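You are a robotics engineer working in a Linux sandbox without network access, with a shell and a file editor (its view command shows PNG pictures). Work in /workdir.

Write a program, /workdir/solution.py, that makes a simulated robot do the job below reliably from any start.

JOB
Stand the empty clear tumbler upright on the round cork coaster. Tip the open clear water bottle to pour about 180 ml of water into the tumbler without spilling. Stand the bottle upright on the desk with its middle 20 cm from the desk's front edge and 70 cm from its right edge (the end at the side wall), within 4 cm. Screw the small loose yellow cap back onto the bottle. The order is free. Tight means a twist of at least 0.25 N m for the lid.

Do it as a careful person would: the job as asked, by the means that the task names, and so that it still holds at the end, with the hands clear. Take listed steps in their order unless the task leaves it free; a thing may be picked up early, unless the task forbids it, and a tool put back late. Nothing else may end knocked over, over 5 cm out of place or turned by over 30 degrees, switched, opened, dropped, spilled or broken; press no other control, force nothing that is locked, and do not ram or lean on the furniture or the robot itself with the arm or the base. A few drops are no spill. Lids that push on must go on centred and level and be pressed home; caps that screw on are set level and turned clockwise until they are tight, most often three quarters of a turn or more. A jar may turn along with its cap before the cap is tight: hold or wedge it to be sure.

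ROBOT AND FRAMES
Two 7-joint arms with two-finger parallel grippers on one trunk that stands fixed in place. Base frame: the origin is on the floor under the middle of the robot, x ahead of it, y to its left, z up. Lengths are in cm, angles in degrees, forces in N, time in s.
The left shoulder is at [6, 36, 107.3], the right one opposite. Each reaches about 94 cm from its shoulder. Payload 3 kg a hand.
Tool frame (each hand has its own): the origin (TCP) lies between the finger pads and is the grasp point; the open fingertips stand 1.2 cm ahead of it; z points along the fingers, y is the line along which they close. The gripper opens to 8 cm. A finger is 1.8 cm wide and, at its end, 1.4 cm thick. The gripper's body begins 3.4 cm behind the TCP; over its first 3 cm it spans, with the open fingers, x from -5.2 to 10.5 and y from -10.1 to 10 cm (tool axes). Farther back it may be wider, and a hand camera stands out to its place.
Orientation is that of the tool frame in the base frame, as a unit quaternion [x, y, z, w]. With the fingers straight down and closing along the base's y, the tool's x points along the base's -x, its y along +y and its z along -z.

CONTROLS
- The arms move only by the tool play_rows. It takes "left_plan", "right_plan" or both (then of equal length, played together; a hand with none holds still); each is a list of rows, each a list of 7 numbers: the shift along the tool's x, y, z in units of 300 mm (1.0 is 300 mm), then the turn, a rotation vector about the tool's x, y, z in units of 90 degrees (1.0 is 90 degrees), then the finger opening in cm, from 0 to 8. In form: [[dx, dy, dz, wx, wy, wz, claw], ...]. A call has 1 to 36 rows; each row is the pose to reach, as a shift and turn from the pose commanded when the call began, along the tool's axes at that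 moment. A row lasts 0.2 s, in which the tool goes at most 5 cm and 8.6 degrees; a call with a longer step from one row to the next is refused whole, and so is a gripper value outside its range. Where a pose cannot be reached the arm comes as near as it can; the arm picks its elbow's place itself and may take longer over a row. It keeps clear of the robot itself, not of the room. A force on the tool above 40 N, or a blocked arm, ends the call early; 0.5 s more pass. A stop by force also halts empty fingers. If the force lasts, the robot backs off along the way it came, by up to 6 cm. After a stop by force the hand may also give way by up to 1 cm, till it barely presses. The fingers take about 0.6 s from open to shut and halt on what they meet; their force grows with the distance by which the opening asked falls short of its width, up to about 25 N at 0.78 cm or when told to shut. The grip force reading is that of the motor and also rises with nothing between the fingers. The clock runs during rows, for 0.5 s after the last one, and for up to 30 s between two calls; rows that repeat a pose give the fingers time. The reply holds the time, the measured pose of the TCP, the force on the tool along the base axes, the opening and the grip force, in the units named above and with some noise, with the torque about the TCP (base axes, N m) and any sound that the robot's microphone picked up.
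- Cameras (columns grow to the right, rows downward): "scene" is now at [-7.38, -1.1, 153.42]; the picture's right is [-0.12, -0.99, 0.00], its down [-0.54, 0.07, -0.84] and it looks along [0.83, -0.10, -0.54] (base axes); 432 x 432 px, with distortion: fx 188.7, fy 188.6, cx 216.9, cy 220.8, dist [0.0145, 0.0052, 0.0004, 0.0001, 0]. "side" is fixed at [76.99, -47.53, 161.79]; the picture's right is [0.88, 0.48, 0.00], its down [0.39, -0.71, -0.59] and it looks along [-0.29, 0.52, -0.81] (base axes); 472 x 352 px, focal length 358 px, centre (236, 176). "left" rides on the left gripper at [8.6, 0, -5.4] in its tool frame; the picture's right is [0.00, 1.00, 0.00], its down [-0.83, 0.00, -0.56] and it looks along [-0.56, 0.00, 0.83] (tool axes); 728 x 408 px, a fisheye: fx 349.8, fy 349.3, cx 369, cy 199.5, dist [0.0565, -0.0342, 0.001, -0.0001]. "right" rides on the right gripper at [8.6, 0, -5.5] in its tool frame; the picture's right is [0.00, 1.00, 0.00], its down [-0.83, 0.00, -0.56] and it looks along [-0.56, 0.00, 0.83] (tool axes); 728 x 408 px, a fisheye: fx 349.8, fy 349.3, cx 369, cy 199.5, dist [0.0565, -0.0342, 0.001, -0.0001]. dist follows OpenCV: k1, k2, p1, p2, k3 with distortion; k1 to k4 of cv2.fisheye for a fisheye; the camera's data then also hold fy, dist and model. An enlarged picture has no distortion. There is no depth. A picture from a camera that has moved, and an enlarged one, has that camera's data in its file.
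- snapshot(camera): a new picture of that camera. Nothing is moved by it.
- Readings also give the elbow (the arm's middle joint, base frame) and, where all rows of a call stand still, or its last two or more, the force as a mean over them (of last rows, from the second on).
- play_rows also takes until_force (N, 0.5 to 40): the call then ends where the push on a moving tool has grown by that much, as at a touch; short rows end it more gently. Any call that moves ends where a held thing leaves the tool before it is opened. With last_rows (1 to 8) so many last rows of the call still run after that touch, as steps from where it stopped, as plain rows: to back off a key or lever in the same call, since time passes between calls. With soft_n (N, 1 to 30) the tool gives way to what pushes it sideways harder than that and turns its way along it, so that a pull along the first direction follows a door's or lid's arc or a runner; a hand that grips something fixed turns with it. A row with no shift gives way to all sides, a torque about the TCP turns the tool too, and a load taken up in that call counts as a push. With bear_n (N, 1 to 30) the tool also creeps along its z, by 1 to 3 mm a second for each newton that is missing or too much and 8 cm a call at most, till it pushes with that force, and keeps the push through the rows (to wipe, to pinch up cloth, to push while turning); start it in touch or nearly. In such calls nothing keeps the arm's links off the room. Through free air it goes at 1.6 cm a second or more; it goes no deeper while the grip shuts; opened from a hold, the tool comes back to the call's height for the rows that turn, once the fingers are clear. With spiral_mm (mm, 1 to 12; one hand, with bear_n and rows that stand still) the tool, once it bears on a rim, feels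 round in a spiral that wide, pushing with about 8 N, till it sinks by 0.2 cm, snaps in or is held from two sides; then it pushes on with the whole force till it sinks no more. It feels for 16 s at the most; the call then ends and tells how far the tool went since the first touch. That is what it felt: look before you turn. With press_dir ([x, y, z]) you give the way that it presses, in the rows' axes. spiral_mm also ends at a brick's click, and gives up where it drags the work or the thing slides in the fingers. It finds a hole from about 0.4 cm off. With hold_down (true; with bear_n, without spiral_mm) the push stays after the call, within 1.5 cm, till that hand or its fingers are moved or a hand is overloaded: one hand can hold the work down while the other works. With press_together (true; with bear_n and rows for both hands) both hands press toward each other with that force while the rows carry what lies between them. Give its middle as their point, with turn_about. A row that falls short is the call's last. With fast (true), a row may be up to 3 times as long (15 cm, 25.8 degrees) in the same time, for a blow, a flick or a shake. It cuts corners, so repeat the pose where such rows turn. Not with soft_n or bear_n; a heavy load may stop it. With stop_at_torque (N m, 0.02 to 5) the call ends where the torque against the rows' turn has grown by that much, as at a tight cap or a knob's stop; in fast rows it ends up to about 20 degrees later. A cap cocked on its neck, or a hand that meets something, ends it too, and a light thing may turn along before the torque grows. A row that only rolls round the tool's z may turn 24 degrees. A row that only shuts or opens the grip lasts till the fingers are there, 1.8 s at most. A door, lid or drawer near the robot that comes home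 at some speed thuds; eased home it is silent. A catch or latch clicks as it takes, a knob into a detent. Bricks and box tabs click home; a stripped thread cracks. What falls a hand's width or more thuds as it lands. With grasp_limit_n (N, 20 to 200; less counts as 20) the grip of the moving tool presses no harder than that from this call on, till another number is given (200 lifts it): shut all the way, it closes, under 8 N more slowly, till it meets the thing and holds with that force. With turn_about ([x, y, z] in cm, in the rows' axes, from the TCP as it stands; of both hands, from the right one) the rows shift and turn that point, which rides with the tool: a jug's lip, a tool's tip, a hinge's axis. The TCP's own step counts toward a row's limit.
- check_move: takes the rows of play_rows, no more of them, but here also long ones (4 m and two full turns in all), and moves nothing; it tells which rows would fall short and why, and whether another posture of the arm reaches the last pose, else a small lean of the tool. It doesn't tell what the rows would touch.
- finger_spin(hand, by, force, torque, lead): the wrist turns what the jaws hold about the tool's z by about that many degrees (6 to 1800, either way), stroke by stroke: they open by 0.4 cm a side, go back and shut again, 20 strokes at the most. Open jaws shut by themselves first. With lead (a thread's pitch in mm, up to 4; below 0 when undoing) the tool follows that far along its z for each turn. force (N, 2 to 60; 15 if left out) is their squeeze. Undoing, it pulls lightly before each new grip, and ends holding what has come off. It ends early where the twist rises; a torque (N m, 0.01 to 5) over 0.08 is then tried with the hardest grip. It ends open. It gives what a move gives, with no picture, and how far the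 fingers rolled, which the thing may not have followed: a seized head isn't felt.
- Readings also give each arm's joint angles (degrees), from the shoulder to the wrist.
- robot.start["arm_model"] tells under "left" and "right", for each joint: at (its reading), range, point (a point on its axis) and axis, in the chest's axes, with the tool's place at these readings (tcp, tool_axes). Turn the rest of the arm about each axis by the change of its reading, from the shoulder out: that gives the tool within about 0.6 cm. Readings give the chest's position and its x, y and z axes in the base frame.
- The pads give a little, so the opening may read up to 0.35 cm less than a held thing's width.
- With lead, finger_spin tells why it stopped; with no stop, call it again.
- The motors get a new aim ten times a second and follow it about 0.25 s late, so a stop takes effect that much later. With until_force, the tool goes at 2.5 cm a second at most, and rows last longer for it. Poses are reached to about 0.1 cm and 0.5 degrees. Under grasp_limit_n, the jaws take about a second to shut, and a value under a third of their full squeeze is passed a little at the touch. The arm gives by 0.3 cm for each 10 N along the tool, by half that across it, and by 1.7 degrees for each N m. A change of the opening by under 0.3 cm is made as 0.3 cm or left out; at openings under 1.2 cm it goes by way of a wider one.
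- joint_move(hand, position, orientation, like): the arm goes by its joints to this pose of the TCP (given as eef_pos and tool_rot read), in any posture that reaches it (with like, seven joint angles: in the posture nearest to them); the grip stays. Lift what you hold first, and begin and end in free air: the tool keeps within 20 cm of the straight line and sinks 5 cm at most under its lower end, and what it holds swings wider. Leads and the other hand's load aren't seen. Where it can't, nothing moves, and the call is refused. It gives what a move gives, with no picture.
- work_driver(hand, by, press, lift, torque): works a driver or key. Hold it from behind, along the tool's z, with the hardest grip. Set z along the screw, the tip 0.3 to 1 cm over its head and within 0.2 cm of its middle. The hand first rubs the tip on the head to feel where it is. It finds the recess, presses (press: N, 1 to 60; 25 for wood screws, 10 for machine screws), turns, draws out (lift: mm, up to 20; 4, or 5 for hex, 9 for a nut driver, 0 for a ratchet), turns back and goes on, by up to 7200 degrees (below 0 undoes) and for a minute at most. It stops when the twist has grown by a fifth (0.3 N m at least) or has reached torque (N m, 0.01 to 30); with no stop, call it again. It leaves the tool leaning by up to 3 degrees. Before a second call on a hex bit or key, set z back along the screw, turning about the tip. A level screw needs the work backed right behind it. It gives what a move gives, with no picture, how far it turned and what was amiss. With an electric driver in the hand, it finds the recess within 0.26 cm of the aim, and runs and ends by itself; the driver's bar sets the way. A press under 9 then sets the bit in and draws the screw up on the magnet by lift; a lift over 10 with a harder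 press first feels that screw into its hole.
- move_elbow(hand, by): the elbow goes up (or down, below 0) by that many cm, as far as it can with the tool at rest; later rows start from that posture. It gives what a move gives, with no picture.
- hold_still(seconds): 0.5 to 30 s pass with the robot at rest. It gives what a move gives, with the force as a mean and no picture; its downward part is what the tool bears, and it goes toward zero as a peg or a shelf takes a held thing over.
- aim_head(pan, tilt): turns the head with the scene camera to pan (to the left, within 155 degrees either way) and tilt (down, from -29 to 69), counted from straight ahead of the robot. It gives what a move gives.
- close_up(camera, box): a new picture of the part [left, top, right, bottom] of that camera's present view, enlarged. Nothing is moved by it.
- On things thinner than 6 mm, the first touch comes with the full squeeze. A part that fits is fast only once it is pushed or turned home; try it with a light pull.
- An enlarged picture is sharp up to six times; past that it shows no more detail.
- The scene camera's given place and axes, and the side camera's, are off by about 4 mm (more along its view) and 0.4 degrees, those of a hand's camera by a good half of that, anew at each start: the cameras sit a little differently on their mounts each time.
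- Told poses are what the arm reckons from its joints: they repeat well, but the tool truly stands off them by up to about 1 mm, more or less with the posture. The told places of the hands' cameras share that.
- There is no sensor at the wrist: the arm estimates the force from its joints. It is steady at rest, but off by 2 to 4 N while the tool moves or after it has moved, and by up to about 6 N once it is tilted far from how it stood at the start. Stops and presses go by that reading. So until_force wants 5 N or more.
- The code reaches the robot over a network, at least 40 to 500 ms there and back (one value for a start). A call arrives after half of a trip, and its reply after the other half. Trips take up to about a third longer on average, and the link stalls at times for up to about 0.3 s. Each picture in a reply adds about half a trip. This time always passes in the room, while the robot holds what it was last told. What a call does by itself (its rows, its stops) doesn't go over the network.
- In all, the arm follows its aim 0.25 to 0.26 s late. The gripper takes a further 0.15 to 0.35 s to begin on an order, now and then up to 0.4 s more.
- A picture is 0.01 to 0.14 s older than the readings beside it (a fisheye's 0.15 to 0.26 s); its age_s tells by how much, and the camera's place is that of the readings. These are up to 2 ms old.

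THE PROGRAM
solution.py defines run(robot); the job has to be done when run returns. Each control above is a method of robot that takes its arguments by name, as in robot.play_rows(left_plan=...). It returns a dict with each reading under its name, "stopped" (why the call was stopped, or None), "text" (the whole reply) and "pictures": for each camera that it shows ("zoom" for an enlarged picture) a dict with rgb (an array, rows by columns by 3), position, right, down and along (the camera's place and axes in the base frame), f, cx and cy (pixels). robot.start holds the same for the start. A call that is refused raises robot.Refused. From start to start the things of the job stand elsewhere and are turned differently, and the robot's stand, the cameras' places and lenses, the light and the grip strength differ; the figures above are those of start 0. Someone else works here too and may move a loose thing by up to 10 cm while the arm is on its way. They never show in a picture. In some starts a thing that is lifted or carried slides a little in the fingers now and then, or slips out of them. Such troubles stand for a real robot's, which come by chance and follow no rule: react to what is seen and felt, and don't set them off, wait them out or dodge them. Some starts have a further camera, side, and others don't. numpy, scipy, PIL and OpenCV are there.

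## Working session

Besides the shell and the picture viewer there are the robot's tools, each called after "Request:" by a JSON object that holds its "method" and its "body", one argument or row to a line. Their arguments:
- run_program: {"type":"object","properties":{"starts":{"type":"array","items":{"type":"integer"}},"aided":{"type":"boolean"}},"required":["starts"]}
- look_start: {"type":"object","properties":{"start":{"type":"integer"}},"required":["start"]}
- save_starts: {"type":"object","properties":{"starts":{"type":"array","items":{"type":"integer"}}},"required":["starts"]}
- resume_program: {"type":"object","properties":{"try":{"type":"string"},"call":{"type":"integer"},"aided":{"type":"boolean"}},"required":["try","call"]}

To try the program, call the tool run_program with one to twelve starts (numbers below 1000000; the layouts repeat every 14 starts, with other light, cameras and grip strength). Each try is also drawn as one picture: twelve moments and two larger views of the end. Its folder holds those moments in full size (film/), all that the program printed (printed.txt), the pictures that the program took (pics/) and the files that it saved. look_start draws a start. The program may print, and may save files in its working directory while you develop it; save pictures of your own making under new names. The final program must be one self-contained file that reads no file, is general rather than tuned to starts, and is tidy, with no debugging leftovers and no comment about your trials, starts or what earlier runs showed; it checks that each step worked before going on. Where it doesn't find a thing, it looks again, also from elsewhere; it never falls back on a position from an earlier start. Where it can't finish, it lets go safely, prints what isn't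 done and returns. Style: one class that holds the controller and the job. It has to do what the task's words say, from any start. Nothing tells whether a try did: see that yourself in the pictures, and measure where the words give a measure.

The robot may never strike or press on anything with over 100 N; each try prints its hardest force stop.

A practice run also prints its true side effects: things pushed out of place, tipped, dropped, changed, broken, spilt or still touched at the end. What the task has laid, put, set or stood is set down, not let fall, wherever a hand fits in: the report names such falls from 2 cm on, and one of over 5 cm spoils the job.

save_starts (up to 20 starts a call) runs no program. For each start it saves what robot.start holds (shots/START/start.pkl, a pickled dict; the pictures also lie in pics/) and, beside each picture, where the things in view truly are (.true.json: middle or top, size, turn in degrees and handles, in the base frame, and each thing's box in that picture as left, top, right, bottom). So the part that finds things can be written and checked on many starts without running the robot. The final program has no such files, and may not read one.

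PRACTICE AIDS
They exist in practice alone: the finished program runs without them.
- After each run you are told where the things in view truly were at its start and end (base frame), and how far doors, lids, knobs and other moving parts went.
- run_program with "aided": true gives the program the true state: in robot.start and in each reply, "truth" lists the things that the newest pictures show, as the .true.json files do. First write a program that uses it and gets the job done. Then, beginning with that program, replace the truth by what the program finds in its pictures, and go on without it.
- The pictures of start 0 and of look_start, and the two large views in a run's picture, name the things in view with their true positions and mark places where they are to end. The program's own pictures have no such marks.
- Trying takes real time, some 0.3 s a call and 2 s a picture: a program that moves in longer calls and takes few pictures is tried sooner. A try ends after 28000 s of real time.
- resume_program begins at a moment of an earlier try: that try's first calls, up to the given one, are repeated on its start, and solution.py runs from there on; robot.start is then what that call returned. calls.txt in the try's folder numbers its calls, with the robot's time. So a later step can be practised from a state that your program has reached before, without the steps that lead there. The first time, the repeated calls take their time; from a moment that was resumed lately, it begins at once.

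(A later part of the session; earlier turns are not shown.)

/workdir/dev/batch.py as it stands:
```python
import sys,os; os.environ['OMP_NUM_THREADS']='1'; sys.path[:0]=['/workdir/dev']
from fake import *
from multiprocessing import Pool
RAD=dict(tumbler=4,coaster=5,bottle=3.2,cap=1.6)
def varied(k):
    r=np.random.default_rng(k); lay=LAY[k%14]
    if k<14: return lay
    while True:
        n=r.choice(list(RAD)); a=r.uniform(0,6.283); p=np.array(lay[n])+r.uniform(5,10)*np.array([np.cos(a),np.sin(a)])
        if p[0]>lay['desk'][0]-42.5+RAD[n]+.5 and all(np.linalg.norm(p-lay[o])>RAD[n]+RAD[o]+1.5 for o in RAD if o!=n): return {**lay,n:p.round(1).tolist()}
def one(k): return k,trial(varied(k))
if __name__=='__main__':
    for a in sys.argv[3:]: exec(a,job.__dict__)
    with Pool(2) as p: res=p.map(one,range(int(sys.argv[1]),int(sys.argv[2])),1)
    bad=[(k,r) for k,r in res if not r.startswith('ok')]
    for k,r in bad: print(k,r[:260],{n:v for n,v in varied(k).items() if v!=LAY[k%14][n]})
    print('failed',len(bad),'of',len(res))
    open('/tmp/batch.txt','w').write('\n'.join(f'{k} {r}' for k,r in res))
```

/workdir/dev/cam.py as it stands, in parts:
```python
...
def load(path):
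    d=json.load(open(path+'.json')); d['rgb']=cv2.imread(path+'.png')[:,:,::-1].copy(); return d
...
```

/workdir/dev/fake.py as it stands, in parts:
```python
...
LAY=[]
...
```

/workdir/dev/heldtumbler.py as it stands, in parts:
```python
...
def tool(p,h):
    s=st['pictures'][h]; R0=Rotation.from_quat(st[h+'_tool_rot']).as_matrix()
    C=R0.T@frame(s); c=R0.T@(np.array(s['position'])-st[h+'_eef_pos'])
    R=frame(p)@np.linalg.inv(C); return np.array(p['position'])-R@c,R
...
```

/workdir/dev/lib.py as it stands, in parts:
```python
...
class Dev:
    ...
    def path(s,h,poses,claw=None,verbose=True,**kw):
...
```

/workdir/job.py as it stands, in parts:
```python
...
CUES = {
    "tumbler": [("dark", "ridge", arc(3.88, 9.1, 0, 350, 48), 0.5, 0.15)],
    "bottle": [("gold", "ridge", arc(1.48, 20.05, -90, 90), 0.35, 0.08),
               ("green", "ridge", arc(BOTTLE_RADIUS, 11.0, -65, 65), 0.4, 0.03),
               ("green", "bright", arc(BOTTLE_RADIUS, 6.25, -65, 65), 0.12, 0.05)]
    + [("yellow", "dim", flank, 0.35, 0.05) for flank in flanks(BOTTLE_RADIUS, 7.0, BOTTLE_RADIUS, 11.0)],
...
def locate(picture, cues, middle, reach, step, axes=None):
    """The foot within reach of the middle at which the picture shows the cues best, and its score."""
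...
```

View /tmp/m.png

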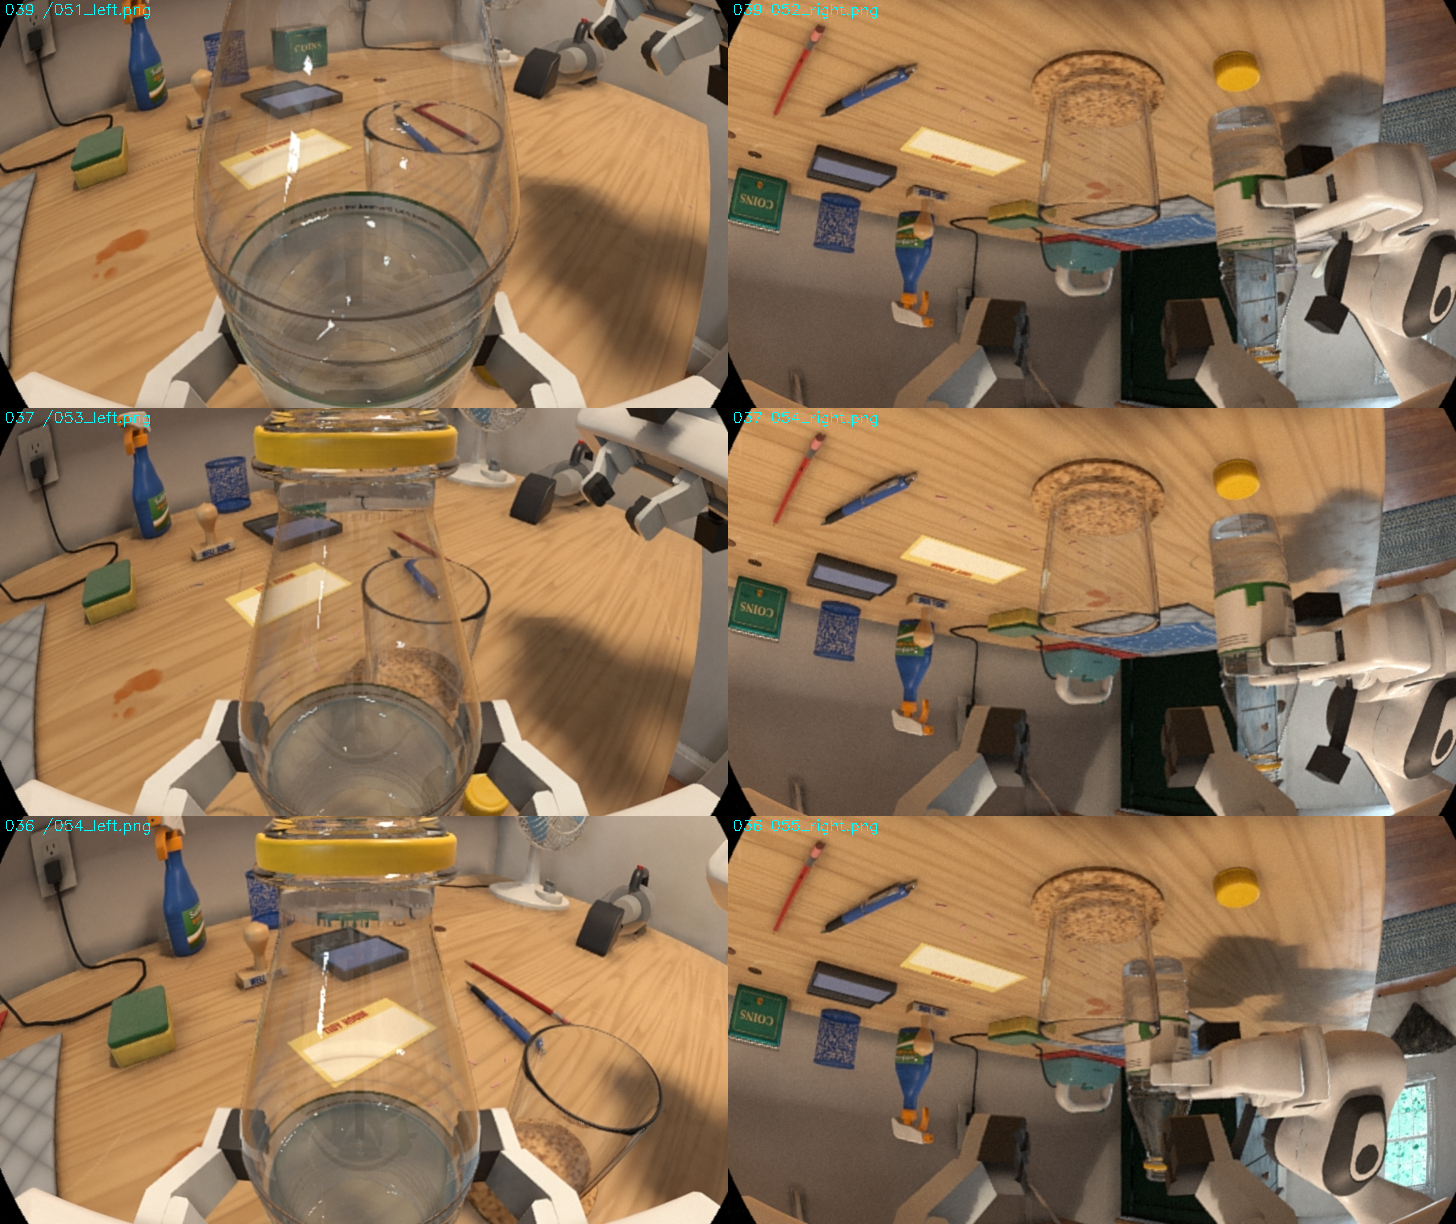

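```bash
cd /workdir && cat > /tmp/scan.py <<'EOF'
import glob,pickle,numpy as np
n=0
for d in sorted(glob.glob('/workdir/runs/0*_start*')):
    fs=sorted(glob.glob(d+'/rec_*.pkl'))
    if not fs: continue
    n+=1; last={}; held=set()
    for f in fs:
        r=pickle.load(open(f,'rb')); T=r['truth']
        if n==1 and f==fs[0]: print(r.keys(),list(T))
        tcp=[np.array(r['pose'][h][:3]) for h in ('left','right')] if 'pose' in r else []
        for k in ('tumbler','coaster','bottle','cap'):
            if k not in T: continue
            p=np.array(T[k].get('centre',T[k].get('top')))
            near=min([np.linalg.norm((t-p)[:2]) for t in tcp] or [99])
            if k in last and 2<np.linalg.norm((p-last[k][0])[:2])<11.5 and (k=='coaster' or int(f[-7:-4])-last[k][1]<8): print(d[-14:],f[-7:-4],last[k][1],k,last[k][0],p,r['tag'])
            last[k]=(p,int(f[-7:-4]))
print(n)
EOF
python /tmp/scan.py | head -60; cat dev/fake.py | head -80
```

```text
dict_keys(['pic', 'png', 'tag', 'camera', 'truth', 'seen', 'state', 'pose', 'load', 'place', 'claw']) ['tumbler', 'coaster', 'bottle', 'cap', 'desk']
uns/014_start0 043 40 cap [75.5 -5.3 75.6] [ 78.7 -12.7  75.6] look cap
uns/014_start0 100 98 bottle [84.1 10.8 87.8] [82.8  9.1 87.6] lip
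uns/015_start1 059 54 bottle [80.1  9.4 85.6] [75.1 18.4 87.8] pourview
uns/015_start1 062 60 bottle [75.1 18.4 87.8] [73.  17.6 87.6] lip
"""kinematic stand-in for the robot, to test the planner offline"""
import sys,pickle,copy,time,json,glob; sys.path[:0]=['/workdir','/workdir/dev']
import numpy as np, job, kin
from job import *
np.set_printoptions(precision=1,suppress=True,linewidth=200)
START=pickle.load(open('/workdir/shots/0/start.pkl','rb'))
LAY=[]
for s in range(14):
    th={}
    for f in glob.glob(f'/workdir/shots/{s}/pics/*.true.json'):
        for t in json.load(open(f))['things']: th[t['name']]=t.get('centre',t.get('top'))[:2]
    th.setdefault('lid',{2:[74,.7],3:[69,1],4:[69,5.4],5:[69,5.9],6:[69,3],10:[64,8],13:[64,8]}.get(s))
    LAY.append(dict(tumbler=th['tumbler'],coaster=th['coaster'],bottle=th['water bottle'],cap=th['lid'],desk=th['desk']))
ROOM=np.load('/workdir/dev/room.npy')
class Fake:
    Refused=ValueError
    def __init__(s): s.start=copy.deepcopy({k:v for k,v in START.items() if k!='pictures'}); s.st=dict(s.start); s.t=0; s.calls=0
    def put(s,h,q):
        p,R,_,_=s.job.kinematics(h,q[None]); s.st[h+'_joint angles']=q.tolist(); s.st[h+'_eef_pos']=p[0].tolist(); s.st[h+'_tool_rot']=Rotation.from_matrix(R[0]).as_quat().tolist()
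    def play_rows(s,left_plan=None,right_plan=None,**kw):
        h='left' if left_plan else 'right'; rows=np.array(left_plan or right_plan); assert len(rows)<=36
        p=np.array(s.st[h+'_eef_pos']); R=Rotation.from_quat(s.st[h+'_tool_rot']); q=np.array(s.st[h+'_joint angles'])
        P=p+R.apply(rows[:,:3]*30); RR=R*Rotation.from_rotvec(rows[:,3:6]*90,degrees=True)
        assert np.linalg.norm(np.diff(np.vstack([p,P]),axis=0),axis=1).max()<5.0
        assert np.degrees((Rotation.concatenate([R,RR])[:-1].inv()*RR).magnitude()).max()<8.6
        import warnings; warnings.simplefilter('ignore')
        for a,e in zip(P,RR.as_euler('ZYZ',degrees=True)):
            q=s.job.follow(h,q[None],np.array([[*a,e[0],180-e[1],e[2]]]),3)[0][0]
        s.put(h,q); s.st['stopped']=None; s.t+=len(rows)*.2+.6; s.calls+=1
        s.st[h+'_opening']=rows[-1,6] or s.job.width(h)
        return dict(s.st)
    def joint_move(s,hand,position,orientation,like):
        q=kin.ik(hand,position,Rotation.from_quat(orientation).as_matrix(),.5); s.put(hand,q[np.argmin(np.linalg.norm(q-like,axis=1))]); s.st['stopped']=None; return dict(s.st)
    def move_elbow(s,hand,by):
        j=s.job; q=j.joints(hand)[None]; z0=j.kinematics(hand,q)[3][0,-1,2]
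        for _ in range(40):
            n=np.linalg.svd(j.kinematics(hand,q)[2][0])[2][-1]*2
            e=j.kinematics(hand,np.vstack([q+n,q-n]))[3][:,-1,2]; q=j.follow(hand,q+n*(1 if e[0]>e[1] else -1),j.pose[hand][None])[0]
            if e.max()>z0+by: break
        s.put(hand,q[0]); j.log.append('elbow'); return dict(s.st)
class J(PouringJob):
    def look(s,hand,*names): return True
    def width(s,h): return np.mean(HOLDS[h,s.taking[h]][1:3])
    def take(s,hand,name,*a,**k):
        s.taking[hand]=name; super().take(hand,name,*a,**k); s.log.append(f"{hand[0]}:{name}{s.pose[hand][3:5]}")
    def set_down(s,hand,h):
        super().set_down(hand,h); s.log.append(f"put{s.foot_of_load(hand)[:2]}y{s.pose[hand][3]:.0f}")
    def plan_pour(s):
        r=super().plan_pour(); s.log.append(f"pour{r[0]} view{r[1][3]:.0f},{apart(r[1],s.place['tumbler']):.0f}"); return r
    def pour(s,side):
        s.tilt_to(side,60,20); s.tilt_to(side,93,20); s.tilt_to(side,0,30); s.poured=180
    def photograph(s,*a): return None
    def box_around(s,*a): return None
    def see_cap(s,*a,**k): return True
    def seat_cap(s,box): s.log.append(f"capyaw{s.pose['right'][3]:.0f}"); s.move('right',shifted(s.pose['right'],-UP*2.6)); return True
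    def screw_cap(s,box): s.move('right',s.pose['right']-[0,0,0,100,0,0]); return True
    def feel_down(s,hand,height,beyond=0,speed=1): return super().feel_down(hand,height,0,speed)
def trial(lay,verbose=True):
    f=Fake(); j=f.job=J(f); j.taking={}; j.log=[]
    j.front=lay['desk'][0]-42.5; j.goal=np.array([j.front+20,lay['desk'][1]-12,75])
    j.place={k:np.array([*v,75.]) for k,v in lay.items() if k!='desk'}
    j.wall=lay['desk'][1]-82; j.room=ROOM
    t=time.time(); res='ok'
    try:
        j.rest('left'); j.rest('right')
        for st in (j.place_tumbler,j.pour_water,j.fit_cap,j.place_bottle): st()
        j.rest('right')
    except Setback as e: res=f'FAIL {st.__name__}: {e}'
    return f"{res} cpu{time.time()-t:.0f} sim{f.t:.0f} n{f.calls} | "+' '.join(j.log)
if __name__=='__main__':
    for i in map(int,sys.argv[1:]): print(i,trial(LAY[i]),flush=True)Traceback (most recent call last):
  File "/tmp/scan.py", line 13, in <module>
    p=np.array(T[k].get('centre',T[k].get('top')))
               ^^^^^^^^
AttributeError: 'NoneType' object has no attribute 'get'
```

```bash
cd /workdir && cat dev/aided.py
```

```text
import sys,pickle,os,time; sys.path[:0]=['/workdir','/workdir/dev']
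import numpy as np, job, kin, cam
from job import *
np.set_printoptions(precision=2,suppress=True,linewidth=200)
T0=time.time()
NAMES={'tumbler':'tumbler','coaster':'coaster','bottle':'water bottle','cap':'lid'}
class Recorder:
    """passes calls on; keeps every picture with the truth"""
    def __init__(s,robot): s._r=robot; s.start=robot.start; s.Refused=robot.Refused; s.n=0; s.tag=''; s.truth=kin.things(robot.start) if 'truth' in robot.start else {}; s.job=None
    def __getattr__(s,name):
        f=getattr(s._r,name)
        def call(**k):
            r=f(**k); s.n+=1
            if r.get('stopped') and 'until_force' not in k: print(f"  [{s.n}] t={r['t']:.0f} {name} stopped: {r['stopped'][:150]}")
            if 'sound' in r['text'] or 'heard' in r['text']: print(f"  [{s.n}]",[l for l in r['text'].split('\n') if 'sound' in l or 'heard' in l])
            if name in('snapshot','close_up'):
                s.seen=kin.things(r) if 'truth' in r else {}; s.truth.update(s.seen); j=s.job
                pic=r['pictures']['zoom' if name=='close_up' else k['camera']]
                ok,enc=cv2.imencode('.png',pic['rgb'][:,:,::-1])
                pickle.dump(dict(calibrated=True,meas={h:j.measured(h) for h in OTHER},poured=j.poured,pic={**pic,'rgb':None,'position':pic['position']+j.measured(k['camera'])[1]@j.camera_error[k['camera']]},png=enc,tag=s.tag,camera=k['camera'],truth={n:s.truth.get(v) for n,v in {**NAMES,'desk':'desk'}.items()},seen=[n for n,v in NAMES.items() if v in s.seen],
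                    state={a:b for a,b in r.items() if a not in('pictures','truth','text')},pose=j.pose,load=j.load,place=j.place,claw=j.claw),open(f'rec_{s.n:03d}.pkl','wb'))
            return r
        return call
def foot_of(t,name):
    if name=='coaster': return np.array([*t.get('top',t.get('centre'))[:2],DESK_TOP])
    return np.array([*t['centre'][:2],t['foot_top_z'][0]])
class Logged(PouringJob):
    def __init__(s,robot):
        super().__init__(Recorder(robot)); s.robot.job=s
    def note(s,*a): print(f"[{s.robot.n}] t={s.state['t']:.0f} w={time.time()-T0:.0f}",*a)
    def take(s,hand,name,*a,**k):
        super().take(hand,name,*a,**k); s.note('took',hand,name,s.pose[hand],s.state[hand+'_opening'])
    def set_down(s,hand,h):
        super().set_down(hand,h); s.note('down' if abs(s.foot_of_load(hand)[2]-h)<.4 else 'SLID down',hand,s.load[hand][0],s.foot_of_load(hand),s.state[hand+'_opening'])
class Seeing(Logged):
    """the real program, with a log of how its beliefs compare with the truth"""
    def photograph(s,hand,box=None):
        f=sys._getframe(1); s.robot.tag=f.f_code.co_name+' '+' '.join(f.f_locals.get('names',())); return super().photograph(hand,box)
    def errs(s):
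        return {n:tuple((f-foot_of(s.robot.seen[NAMES[n]],n)).round(1).tolist()) for n,f in s.place.items() if NAMES[n] in s.robot.seen}
    def survey(s):
        super().survey(); d=s.robot.truth.get('desk')
        s.note('survey',{n:f[:2].round(1).tolist() for n,f in s.place.items()},'err',s.errs(),'goal',s.goal[:2],d and s.goal[:2]-d['top'][:2]+[22.5,12])
    def find(s,pictures,name,known=None):
        r=super().find(pictures,name,known)
        if r is not None and known is not None and apart(r,known)>1.3: s.note('MOVED?',name,known,'->',r)
        return r
    def look(s,hand,*names):
        r=super().look(hand,*names); e=s.errs(); s.note('look',hand,names,r,{n:v for n,v in e.items() if n in names or max(map(abs,v))>1}); return r
    def plan_pour(s):
        r=super().plan_pour(); s.note('pour plan',r); return r
    def aim_lip(s):
        a=s.load['left'][1]; r=super().aim_lip(); s.note('aim',s.load['left'][1]-a,r[1]-s.place['tumbler']); s.levels=[]; return r
    def read_level(s,box,foot,step):
        r=super().read_level(box,foot,step); s.levels.append(f"{abs(s.pose['left'][5]-180):.1f}:{s.poured:.0f}")
        if not step: s.note('levels',' '.join(s.levels)); s.levels=[]
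        return r
    def see_cap(s,box,and_neck=True):
        r=super().see_cap(box,and_neck); t=s.robot.truth; o=None
        if 'lid' in t: o=np.array(t['lid']['centre'])-UP*.66-foot_of(t['water bottle'],'bottle'),t['lid']['tilt'],t['water bottle']['tilt']
        s.note('cap',r,s.cap_on_bottle(),'true',o,'load',s.load['right'][1]); return r
    def spin_cap(s,*a):
        r=super().spin_cap(*a); s.note('spin',a,r,s.state['text'][-150:].replace('\n',' | ')); return r
class Weighing(Seeing):
    def weigh(s):
        """left hand holds the standing bottle"""
        p=s.pose['left'].copy(); F=[]
        for claw in (0.,8.):
            if claw: s.set_claw('left',claw)
            s.move('left',shifted(p,UP*1.7),speed=3); r=s.robot.hold_still(seconds=4); F.append(r['left_wrist_force'])
            s.move('left',shifted(p,UP*.15),speed=3)
        s.move('left',p,speed=3); s.set_claw('left',0.); s.note('WEIGH',np.array(F[0])-F[1],F)
    def take(s,hand,name,*a,**k):
        super().take(hand,name,*a,**k)
        if hand=='left' and not s.poured: s.weigh()
    def stand_bottle_for_capping(s):
        super().stand_bottle_for_capping(); s.set_claw('left',8.); s.set_claw('left',0.); s.weigh()
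class Dropping(Seeing):
    """no pour; lets the cap go at several moments"""
    def __init__(s,robot,plan): super().__init__(robot); s.poured=180; s.plan=list(plan)
    def drop(s):
        s.state=s.robot.play_rows(right_plan=[[0,0,0,0,0,0,4.]]*4+[[0,0,0,0,0,0,0]]*6); s.robot.tag='dropped'; r=s.robot.snapshot(camera='right')
        s.note('DROP',s.plan.pop(0),s.pose['right'],s.state['right_opening'],{k:v for k,v in s.robot.truth['lid'].items() if k in('centre','tilt')},s.place['bottle'])
    def place_tumbler(s): pass
    def open_points(s): return [p for p in super().open_points() if 'tumbler' not in p]
    def seat_cap(s,box):
        if s.plan and s.plan[0][0]=='neck':
            _,off,h=s.plan[0]; s.see_cap(box); s.move('right',shifted(s.pose['right'],UP*(21.3+h-s.cap_on_bottle()[2])),speed=2); s.move('right',shifted(s.pose['right'],np.array([off*.7,-off*.7,21.3+h])-s.cap_on_bottle())); s.drop(); s.check('right')
        return super().seat_cap(box)
    def cap_is_seated(s): return super().cap_is_seated() and not s.plan
    def take_cap_from_neck(s,box,above):
        super().take_cap_from_neck(box,above); s.note('RETAKEN',s.cap_on_bottle(),s.state['right_opening'])
class Dry(Seeing):
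    """the whole job but the tilting"""
    def pour(s,side): s.poured=180
    def check(s,hand,stopped=None):
        try: super().check(hand,stopped)
        except Setback as e:
            s.robot.tag='slip'; s.robot.snapshot(camera='right'); n=s.load[hand] and s.load[hand][0]
            s.note('SLIP',hand,n,s.pose[hand],str(e)[:60],n and {k:v for k,v in s.robot.truth[NAMES[n]].items() if k in('centre','tilt')}); raise
    def note(s,*a):
        if a[0] in('look',) and a[3] and all(max(map(abs,v))<.7 for v in a[4].values()): return
        super().note(*a)
def logged_run(cls,robot,words=('SLIP','MOVED','Setback','heard','SLID')):
    import contextlib
    with open('log.txt','w') as f, contextlib.redirect_stdout(f): cls(robot).work()
    L=open('log.txt').read().split('\n'); print('\n'.join([l[:170] for l in L if any(w in l for w in words)][:8]+L[-2:]))
```

```bash
cd /workdir && grep -H "MOVED" runs/*/log.txt runs/*/printed.txt | cut -c1-150 | sort -u | head -40; ls -d runs/*/ | wc -l; time python dev/batch.py 14 214 | cut -c1-330
```

```text
runs/021_start10/printed.txt:[212] t=392 w=1382 MOVED? tumbler [61.11 18.71 75.6 ] -> [59.86 17.81 75.6 ]
runs/024_start116/log.txt:[9] t=17 w=33 MOVED? tumbler [62.74 -5.08 75.  ] -> [68.88 -2.11 75.  ]
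runs/024_start116/printed.txt:[9] t=17 w=33 MOVED? tumbler [62.74 -5.08 75.  ] -> [68.88 -2.11 75.  ]
runs/024_start117/log.txt:[106] t=212 w=552 MOVED? coaster [79.07  0.91 75.  ] -> [79.77  2.09 75.  ]
runs/024_start117/printed.txt:[106] t=212 w=552 MOVED? coaster [79.07  0.91 75.  ] -> [79.77  2.09 75.  ]
runs/024_start119/log.txt:[117] t=234 w=563 MOVED? coaster [69.82 -5.52 75.  ] -> [69.63 -7.13 75.  ]
runs/024_start119/log.txt:[39] t=71 w=155 MOVED? coaster [69.66 -6.84 75.  ] -> [69.82 -5.52 75.  ]
runs/024_start119/log.txt:[41] t=75 w=166 MOVED? coaster [69.82 -5.52 75.  ] -> [69.66 -7.09 75.  ]
runs/024_start119/log.txt:[52] t=94 w=202 MOVED? coaster [69.82 -5.52 75.  ] -> [69.63 -7.12 75.  ]
runs/024_start119/printed.txt:[117] t=234 w=563 MOVED? coaster [69.82 -5.52 75.  ] -> [69.63 -7.13 75.  ]
runs/024_start119/printed.txt:[39] t=71 w=155 MOVED? coaster [69.66 -6.84 75.  ] -> [69.82 -5.52 75.  ]
runs/024_start119/printed.txt:[41] t=75 w=166 MOVED? coaster [69.82 -5.52 75.  ] -> [69.66 -7.09 75.  ]
runs/024_start119/printed.txt:[52] t=94 w=202 MOVED? coaster [69.82 -5.52 75.  ] -> [69.63 -7.12 75.  ]
runs/025_start128/log.txt:[78] t=151 w=293 MOVED? bottle [80.97  8.   75.  ] -> [79.37  9.18 75.  ]
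runs/025_start128/printed.txt:[78] t=151 w=293 MOVED? bottle [80.97  8.   75.  ] -> [79.37  9.18 75.  ]
runs/031_start116/log.txt:[23] t=42 w=87 MOVED? tumbler [62.73 -5.08 75.  ] -> [ 64.54 -15.81  75.  ]
runs/031_start116/printed.txt:[23] t=42 w=87 MOVED? tumbler [62.73 -5.08 75.  ] -> [ 64.54 -15.81  75.  ]
runs/031_start140/log.txt:[143] t=286 w=736 MOVED? coaster [76.49  1.21 75.  ] -> [78.07  2.32 75.  ]
runs/031_start140/printed.txt:[143] t=286 w=736 MOVED? coaster [76.49  1.21 75.  ] -> [78.07  2.32 75.  ]
runs/031_start145/log.txt:[28] t=56 w=116 MOVED? tumbler [ 68.94 -11.73  75.  ] -> [ 65.97 -15.76  75.  ]
runs/031_start145/printed.txt:[28] t=56 w=116 MOVED? tumbler [ 68.94 -11.73  75.  ] -> [ 65.97 -15.76  75.  ]
runs/031_start147/log.txt:[26] t=49 w=107 MOVED? tumbler [ 75.79 -42.39  75.  ] -> [ 70.64 -45.04  75.  ]
runs/031_start147/printed.txt:[26] t=49 w=107 MOVED? tumbler [ 75.79 -42.39  75.  ] -> [ 70.64 -45.04  75.  ]
runs/031_start149/log.txt:[26] t=51 w=106 MOVED? tumbler [ 66.25 -29.46  75.  ] -> [ 69.97 -37.91  75.  ]
runs/031_start149/printed.txt:[26] t=51 w=106 MOVED? tumbler [ 66.25 -29.46  75.  ] -> [ 69.97 -37.91  75.  ]
92
18 FAIL place_tumbler: the right hand can't get at the tumbler cpu2 sim32 n16 | r:cap[20.  0.] put[ 72. -36.]y20 {'coaster': [88.0, 5.3]}
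31 FAIL pour_water: the left hand can't get at the bottle cpu2 sim61 n31 | r:cap[10.  0.] put[ 66. -36.]y20 r:tumbler[20.  0.] put[ 64.9 -11.9]y20 {'bottle': [98.7, 16.0]}
41 FAIL fit_cap: the right hand can't get at the cap cpu5 sim94 n39 | r:tumbler[10.  0.] put[62.7  0.2]y40 l:bottle[-40.  90.] pour(-65, 1) view50,12 put[ 59. -18.]y-45 {'bottle': [65.9, 14.0]}
50 FAIL place_tumbler: the right hand can't get at the tumbler cpu2 sim33 n16 | r:cap[20.  0.] put[ 72. -36.]y20 {'coaster': [83.8, 11.1]}
56 FAIL place_tumbler: the right hand can't get at the tumbler cpu1 sim35 n16 | r:cap[50. 12.] put[ 72. -36.]y70 {'coaster': [86.6, 2.3]}
61 FAIL place_bottle: the coaster lies on the bottle's place cpu3 sim138 n61 | r:cap[40. 12.] put[ 72. -36.]y40 r:tumbler[40.  0.] put[80.6 -7.4]y40 l:bottle[-45.  90.] pour(-35, 1) view50,12 elbow put[68. 10.]y-50 r:cap[10.  0.] capyaw90 {'coaster': [80.6, -7.4]}
62 FAIL place_bottle: the coaster lies on the bottle's place cpu3 sim139 n62 | r:cap[60. 12.] put[ 72. -36.]y60 r:tumbler[60.  0.] put[ 79.4 -10.9]y60 l:bottle[-40.  90.] pour(-40, 1) view50,12 elbow put[68.  6.]y-50 r:cap[10.  0.] capyaw40 {'coaster': [79.4, -10.9]}
92 FAIL place_tumbler: the right hand can't get at the tumbler cpu2 sim33 n16 | r:cap[20.  0.] put[ 72. -36.]y20 {'coaster': [82.7, 11.1]}
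113 FAIL pour_water: the left hand can't get at the bottle cpu3 sim65 n31 | r:cap[10.  0.] put[ 72. -36.]y20 r:tumbler[20.  0.] put[67.  18.3]y90 {'coaster': [67.0, 18.3]}
120 FAIL place_tumbler: the right hand can't get at the tumbler cpu2 sim33 n16 | r:cap[20.  0.] put[ 72. -36.]y20 {'coaster': [82.6, 10.2]}
141 FAIL pour_water: the left hand can't get at the bottle cpu3 sim68 n33 | r:cap[40.  0.] put[ 72. -36.]y40 r:tumbler[40.  0.] put[68.7 13.6]y-10 {'coaster': [68.7, 13.6]}
158 FAIL place_bottle: the coaster lies on the bottle's place cpu4 sim138 n61 | r:cap[20.  0.] put[ 72. -36.]y20 r:tumbler[20.  0.] put[80.9 -7.4]y40 l:bottle[-45.  90.] pour(-35, 1) view60,12 elbow put[68. 10.]y-50 r:cap[10.  0.] capyaw90 {'coaster': [80.9, -7.4]}
163 FAIL place_tumbler: the right hand can't get at the tumbler cpu2 sim33 n16 | r:cap[10.  0.] put[ 78. -42.]y10 {'coaster': [86.5, 7.5]}
166 FAIL fit_cap: the right hand can't get at the cap cpu2 sim83 n37 | r:tumbler[10.  0.] put[66.3 -3.5]y10 l:bottle[-25.  90.] pour(-45, 1) view40,12 put[64. 10.]y-45 {'cap': [73.1, 20.5]}
168 FAIL place_tumbler: there is no way to carry the tumbler to its place cpu2 sim50 n23 | r:cap[50. 12.] put[ 72. -36.]y70 r:tumbler[70. 25.] {'coaster': [85.6, 3.5]}
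171 FAIL pour_water: the left hand can't get at the bottle cpu2 sim61 n31 | r:cap[10.  0.] put[ 66. -36.]y20 r:tumbler[20.  0.] put[ 64.9 -11.9]y20 {'bottle': [97.4, 7.5]}
188 FAIL place_bottle: the coaster lies on the bottle's place cpu3 sim139 n62 | r:cap[60. 12.] put[ 72. -36.]y60 r:tumbler[60.  0.] put[ 77.8 -11. ]y60 l:bottle[-40.  90.] pour(-40, 1) view50,12 elbow put[68. 10.]y-50 r:cap[10.  0.] capyaw100 {'coaster': [77.8, -11.0]}
190 FAIL place_tumbler: the right hand can't get at the tumbler cpu1 sim33 n16 | r:cap[20.  0.] put[ 72. -36.]y20 {'coaster': [85.3, 13.0]}
199 FAIL pour_water: the left hand can't get at the bottle cpu2 sim61 n31 | r:cap[10.  0.] put[ 66. -36.]y20 r:tumbler[20.  0.] put[ 64.9 -11.9]y20 {'bottle': [96.3, 18.3]}
210 FAIL place_bottle: the coaster lies on the bottle's place cpu3 sim140 n62 | r:cap[50. 12.] put[ 72. -36.]y70 r:tumbler[70.  0.] put[73.9 -5.2]y70 l:bottle[-35.  90.] pour(-40, 1) view50,12 elbow put[68. 10.]y-45 r:cap[10.  0.] capyaw40 {'coaster': [73.9, -5.2]}
failed 20 of 200
real	8m20.965s
user	14m8.555s
sys	0m1.864s
```

```bash
cd /workdir && cat > /tmp/l.py <<'EOF'
import sys; sys.path.insert(0,'/workdir/dev')
from fake import *
for i,l in enumerate(LAY):
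    f=l['desk'][0]-42.5; y0=l['desk'][1]
    print(i,'front',f,'y',y0,' | '.join(f"{k} {np.array(l[k])} rel {np.array(l[k])-[f,y0]}" for k in ('tumbler','coaster','bottle','cap')))
import matplotlib
EOF
python /tmp/l.py 2>&1 | head -16; cat /tmp/batch.txt | head -0; python dev/batch.py 0 14 >/dev/null; cut -c1-260 /tmp/batch.txt
```

```text
0 front 58.0 y 3.0 tumbler [ 62.1 -23.7] rel [  4.1 -26.7] | coaster [76.8  1.3] rel [18.8 -1.7] | bottle [71.5 17.8] rel [13.5 14.8] | cap [67.2  8. ] rel [9.2 5. ]
1 front 58.0 y -2.0 tumbler [ 78.2 -21.9] rel [ 20.2 -19.9] | coaster [63.7 13.7] rel [ 5.7 15.7] | bottle [80.1  9.4] rel [22.1 11.4] | cap [69.   1.7] rel [11.   3.7]
2 front 63.0 y -2.0 tumbler [ 71.8 -17.4] rel [  8.8 -15.4] | coaster [84.5 -4.3] rel [21.5 -2.3] | bottle [77.4 10.4] rel [14.4 12.4] | cap [74.   0.7] rel [11.   2.7]
3 front 58.0 y -2.0 tumbler [ 74.9 -25.1] rel [ 16.9 -23.1] | coaster [ 64.9 -11.9] rel [ 6.9 -9.9] | bottle [91.1 12.5] rel [33.1 14.5] | cap [69  1] rel [11.  3.]
4 front 58.0 y 3.0 tumbler [62.8 -4.9] rel [ 4.8 -7.9] | coaster [79.5  0.4] rel [21.5 -2.6] | bottle [78.5 15.4] rel [20.5 12.4] | cap [69.   5.4] rel [11.   2.4]
5 front 58.0 y 3.0 tumbler [ 69.  -11.7] rel [ 11.  -14.7] | coaster [79.5  0.9] rel [21.5 -2.1] | bottle [74.9 14. ] rel [16.9 11. ] | cap [69.   5.9] rel [11.   2.9]
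6 front 58.0 y -2.0 tumbler [ 69.1 -19.5] rel [ 11.1 -17.5] | coaster [79.5 -2. ] rel [21.5  0. ] | bottle [71.5 13.4] rel [13.5 15.4] | cap [69  3] rel [11.  5.]
7 front 63.0 y 3.0 tumbler [ 75.8 -42.4] rel [ 12.8 -45.4] | coaster [69.9 -6.7] rel [ 6.9 -9.7] | bottle [82.  14.2] rel [19.  11.2] | cap [74.   5.6] rel [11.   2.6]
8 front 58.0 y 8.0 tumbler [ 80.1 -18.6] rel [ 22.1 -26.6] | coaster [76.7  8. ] rel [18.7  0. ] | bottle [75.7 23. ] rel [17.7 15. ] | cap [66.2 13. ] rel [8.2 5. ]
9 front 58.0 y 3.0 tumbler [ 66.3 -29.2] rel [  8.3 -32.2] | coaster [78.8  6.2] rel [20.8  3.2] | bottle [94.  20.8] rel [36.  17.8] | cap [69.   9.6] rel [11.   6.6]
10 front 53.0 y 3.0 tumbler [ 61.1 -13.6] rel [  8.1 -16.6] | coaster [61.  18.7] rel [ 8.  15.7] | bottle [71.4 18. ] rel [18.4 15. ] | cap [64  8] rel [11.  5.]
11 front 53.0 y 3.0 tumbler [57.3  1. ] rel [ 4.3 -2. ] | coaster [73.7  6.4] rel [20.7  3.4] | bottle [66.3 17.3] rel [13.3 14.3] | cap [64.   9.3] rel [11.   6.3]
12 front 58.0 y 8.0 tumbler [ 62.5 -18.5] rel [  4.5 -26.5] | coaster [66.3 -3.5] rel [  8.3 -11.5] | bottle [87.5 24.6] rel [29.5 16.6] | cap [69. 13.] rel [11.  5.]
13 front 53.0 y 3.0 tumbler [ 68.  -15.7] rel [ 15.  -18.7] | coaster [62.7  0.2] rel [ 9.7 -2.8] | bottle [65.3 19.6] rel [12.3 16.6] | cap [64  8] rel [11.  5.]
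Traceback (most recent call last):
  File "/tmp/l.py", line 6, in <module>
0 ok cpu4 sim182 n86 | r:cap[80. 12.] put[ 72. -36.]y80 r:tumbler[80.  0.] put[76.8  1.3]y80 l:bottle[-35.  90.] pour(-35, 1) view50,12 put[68. 10.]y-40 r:cap[10.  0.] capyaw40 r:bottle[-30.  12.] put[78. -9.]y-30
1 ok cpu10 sim188 n84 | r:cap[10.  0.] put[ 72. -36.]y20 r:tumbler[20.  0.] put[63.7 13.7]y20 l:bottle[-75.  90.] pour(-50, 1) view60,12 put[64. -6.]y-30 r:cap[10.  0.] capyaw30 r:bottle[-30.   0.] put[ 78. -14.]y-30
2 ok cpu5 sim183 n79 | r:cap[60. 12.] put[ 77. -36.]y60 r:tumbler[60. 10.] put[84.5 -4.3]y-20 l:bottle[-35.  90.] pour(-30, 1) view60,12 elbow put[69. 10.]y-50 r:cap[10.  0.] capyaw180 r:bottle[110.  21.] put[ 83. -14.]y80
3 ok cpu3 sim172 n82 | r:cap[10.  0.] put[ 66. -36.]y20 r:tumbler[20.  0.] put[ 64.9 -11.9]y20 l:bottle[-30.  90.] pour(-50, 1) view40,12 put[68.  2.]y-50 r:cap[10.  0.] capyaw40 r:bottle[-50.   0.] put[ 78. -14.]y-50
4 ok cpu4 sim178 n83 | r:cap[20.  0.] put[ 72. -36.]y20 r:tumbler[20.  0.] put[79.5  0.4]y80 l:bottle[-45.  90.] pour(-35, 1) view50,12 elbow put[68. 10.]y-45 r:cap[10.  0.] capyaw40 r:bottle[-30.  12.] put[78. -9.]y-30
5 ok cpu4 sim178 n81 | r:cap[40. 12.] put[ 72. -36.]y40 r:tumbler[40.  0.] put[79.5  0.9]y90 l:bottle[-45.  90.] pour(-40, 1) view50,12 elbow put[68. 10.]y-50 r:cap[10.  0.] capyaw50 r:bottle[-10.  12.] put[78. -9.]y-10
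6 ok cpu4 sim188 n81 | r:cap[90. 12.] put[ 72. -36.]y90 r:tumbler[90.  0.] put[79.5 -2. ]y90 l:bottle[-40.  90.] pour(-35, 1) view60,12 elbow put[68. 10.]y-50 r:cap[10.  0.] capyaw60 r:bottle[110.  12.] put[ 78. -14.]y110
7 ok cpu5 sim174 n82 | r:cap[20. 12.] put[ 83. -30.]y-70 r:tumbler[-70.   0.] put[69.9 -6.7]y-70 l:bottle[-45.  90.] pour(-45, 1) view40,12 elbow put[69.  6.]y-45 r:cap[10.  0.] capyaw30 r:bottle[-50.  12.] put[83. -9.]y-10
8 ok cpu5 sim182 n82 | r:cap[10.  0.] put[ 72. -36.]y10 r:tumbler[10.  0.] put[76.7  8. ]y-50 l:bottle[-45.  90.] pour(-45, 1) view50,12 elbow put[64. 14.]y-45 r:cap[10.  0.] capyaw140 r:bottle[120.  12.] put[78. -4.]y100
9 ok cpu7 sim184 n80 | r:cap[0. 0.] put[ 78. -42.]y0 r:tumbler[ 0. 10.] put[78.8  6.2]y0 l:bottle[-20.  90.] pour(-45, 1) view40,12 elbow put[64. 14.]y-45 r:cap[10.  0.] capyaw100 r:bottle[120.  12.] put[78. -9.]y120
10 ok cpu6 sim183 n82 | r:cap[70.  0.] put[ 67. -36.]y70 r:tumbler[70. 10.] put[61.  18.7]y50 l:bottle[-100.   90.] pour(-45, 1) view60,12 elbow put[59. -2.]y-35 r:cap[10.  0.] capyaw30 r:bottle[-40.   0.] put[73. -9.]y-40
11 ok cpu5 sim212 n97 | r:tumbler[10.  0.] put[73.7  6.4]y100 l:bottle[-40.  90.] pour(-35, 1) view50,12 put[ 59. -14.]y-60 r:cap[-30.  12.] put[ 67. -36.]y-30 l:bottle[-60.  90.] put[ 59. -10.]y-60 r:cap[-30.   0.] capyaw40 r:bottle[-60.   0.] put[73. -9.]y-6
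12 ok cpu5 sim181 n85 | r:cap[10. 12.] put[ 72. -36.]y10 r:tumbler[10.  0.] put[66.3 -3.5]y10 l:bottle[-25.  90.] pour(-45, 1) view40,12 put[68. 10.]y-45 r:cap[10.  0.] capyaw50 r:bottle[-30.  12.] put[78. -4.]y-30
13 ok cpu4 sim178 n83 | r:cap[80.  0.] put[ 67. -36.]y80 r:tumbler[80.  0.] put[62.7  0.2]y80 l:bottle[-40.  90.] pour(-45, 1) view50,12 put[63. 14.]y-45 r:cap[10.  0.] capyaw50 r:bottle[-50.   0.] put[73. -9.]y-50
```

```bash
cd /workdir && cat > /tmp/c.py <<'EOF'
import sys; sys.path.insert(0,'/workdir/dev')
from heldtumbler import *
import glob
def test(f,foot=None):
    p=cam.load(f); p['position']=np.array(p['position']); t,R=tool(p,'left')
    if abs(R[2,2])>.1: return
    foot=t+R[:,2]*.4; foot[2]=t[2]-11.5
    out=[]
    for cue in (CUES['collar'],CUES['bottle'][:1]):
        g,s=locate(p,cue,foot,(.6,.6,.6),.1); out+=[g-foot,round(float(s),2)]
    return out
for f in ('039_start1019/pics/051_left','037_start1019/pics/053_left','036_start1019/pics/054_left'): print(f,test('runs/'+f))
res=[]
for f in sorted(glob.glob('runs/03[235]_start*/pics/*left.png')):
    r=test(f[:-4])
    if r: res.append((r[1],r[3],f))
print(len(res)); print(*sorted(res)[-5:],sep='\n'); print(*sorted(res,key=lambda r:r[1])[-5:],sep='\n')
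EOF
python /tmp/c.py
```

```text
039_start1019/pics/051_left [array([ 0.77,  0.75, -0.38]), 0.13, array([ 0.33, -0.16, -0.66]), 0.0]
037_start1019/pics/053_left [array([-0.14,  0.45, -0.71]), 0.6, array([-0.17,  0.51, -0.77]), 0.67]
036_start1019/pics/054_left [array([-0.09,  0.39, -0.72]), 0.61, array([-0.16,  0.46, -0.77]), 0.67]
119
(0.21, 0.0, 'runs/035_start1019/pics/093_left.png')
(0.22, 0.0, 'runs/035_start1020/pics/063_left.png')
(0.23, 0.0, 'runs/032_start1006/pics/091_left.png')
(0.24, 0.0, 'runs/033_start1011/pics/069_left.png')
(0.29, 0.0, 'runs/032_start1003/pics/063_left.png')
(0.12, 0.07, 'runs/035_start1021/pics/207_left.png')
(0.12, 0.08, 'runs/035_start1016/pics/188_left.png')
(0.11, 0.23, 'runs/032_start1006/pics/088_left.png')
(0.13, 0.23, 'runs/033_start1011/pics/066_left.png')
(0.18, 0.23, 'runs/035_start1020/pics/060_left.png')
```

```bash
cd /workdir && sed -i "s/for cue in (CUES\['collar'\],CUES\['bottle'\]\[:1\]):/for cue in (CUES['ring'],CUES['bottle'][:1]):/; s/(.6,.6,.6),.1)/(1,1,1),.15)/" /tmp/c.py && python /tmp/c.py
```

```text
039_start1019/pics/051_left [array([-1.11,  0.94, -1.05]), 0.03, array([-0.68,  0.81, -1.11]), 0.07]
037_start1019/pics/053_left [array([ 1.14,  0.75, -0.9 ]), 0.1, array([-0.06,  0.3 , -0.83]), 0.68]
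036_start1019/pics/054_left [array([ 1.18,  0.69, -0.9 ]), 0.14, array([ 0.96, -0.32, -0.9 ]), 0.69]
119
(0.13, 0.25, 'runs/033_start1011/pics/066_left.png')
(0.13, 0.26, 'runs/032_start1003/pics/060_left.png')
(0.14, 0.21, 'runs/035_start1014/pics/065_left.png')
(0.14, 0.23, 'runs/035_start1019/pics/091_left.png')
(0.14, 0.25, 'runs/035_start1020/pics/060_left.png')
(0.14, 0.23, 'runs/035_start1019/pics/091_left.png')
(0.13, 0.24, 'runs/032_start1006/pics/088_left.png')
(0.13, 0.25, 'runs/033_start1011/pics/066_left.png')
(0.14, 0.25, 'runs/035_start1020/pics/060_left.png')
(0.13, 0.26, 'runs/032_start1003/pics/060_left.png')
```

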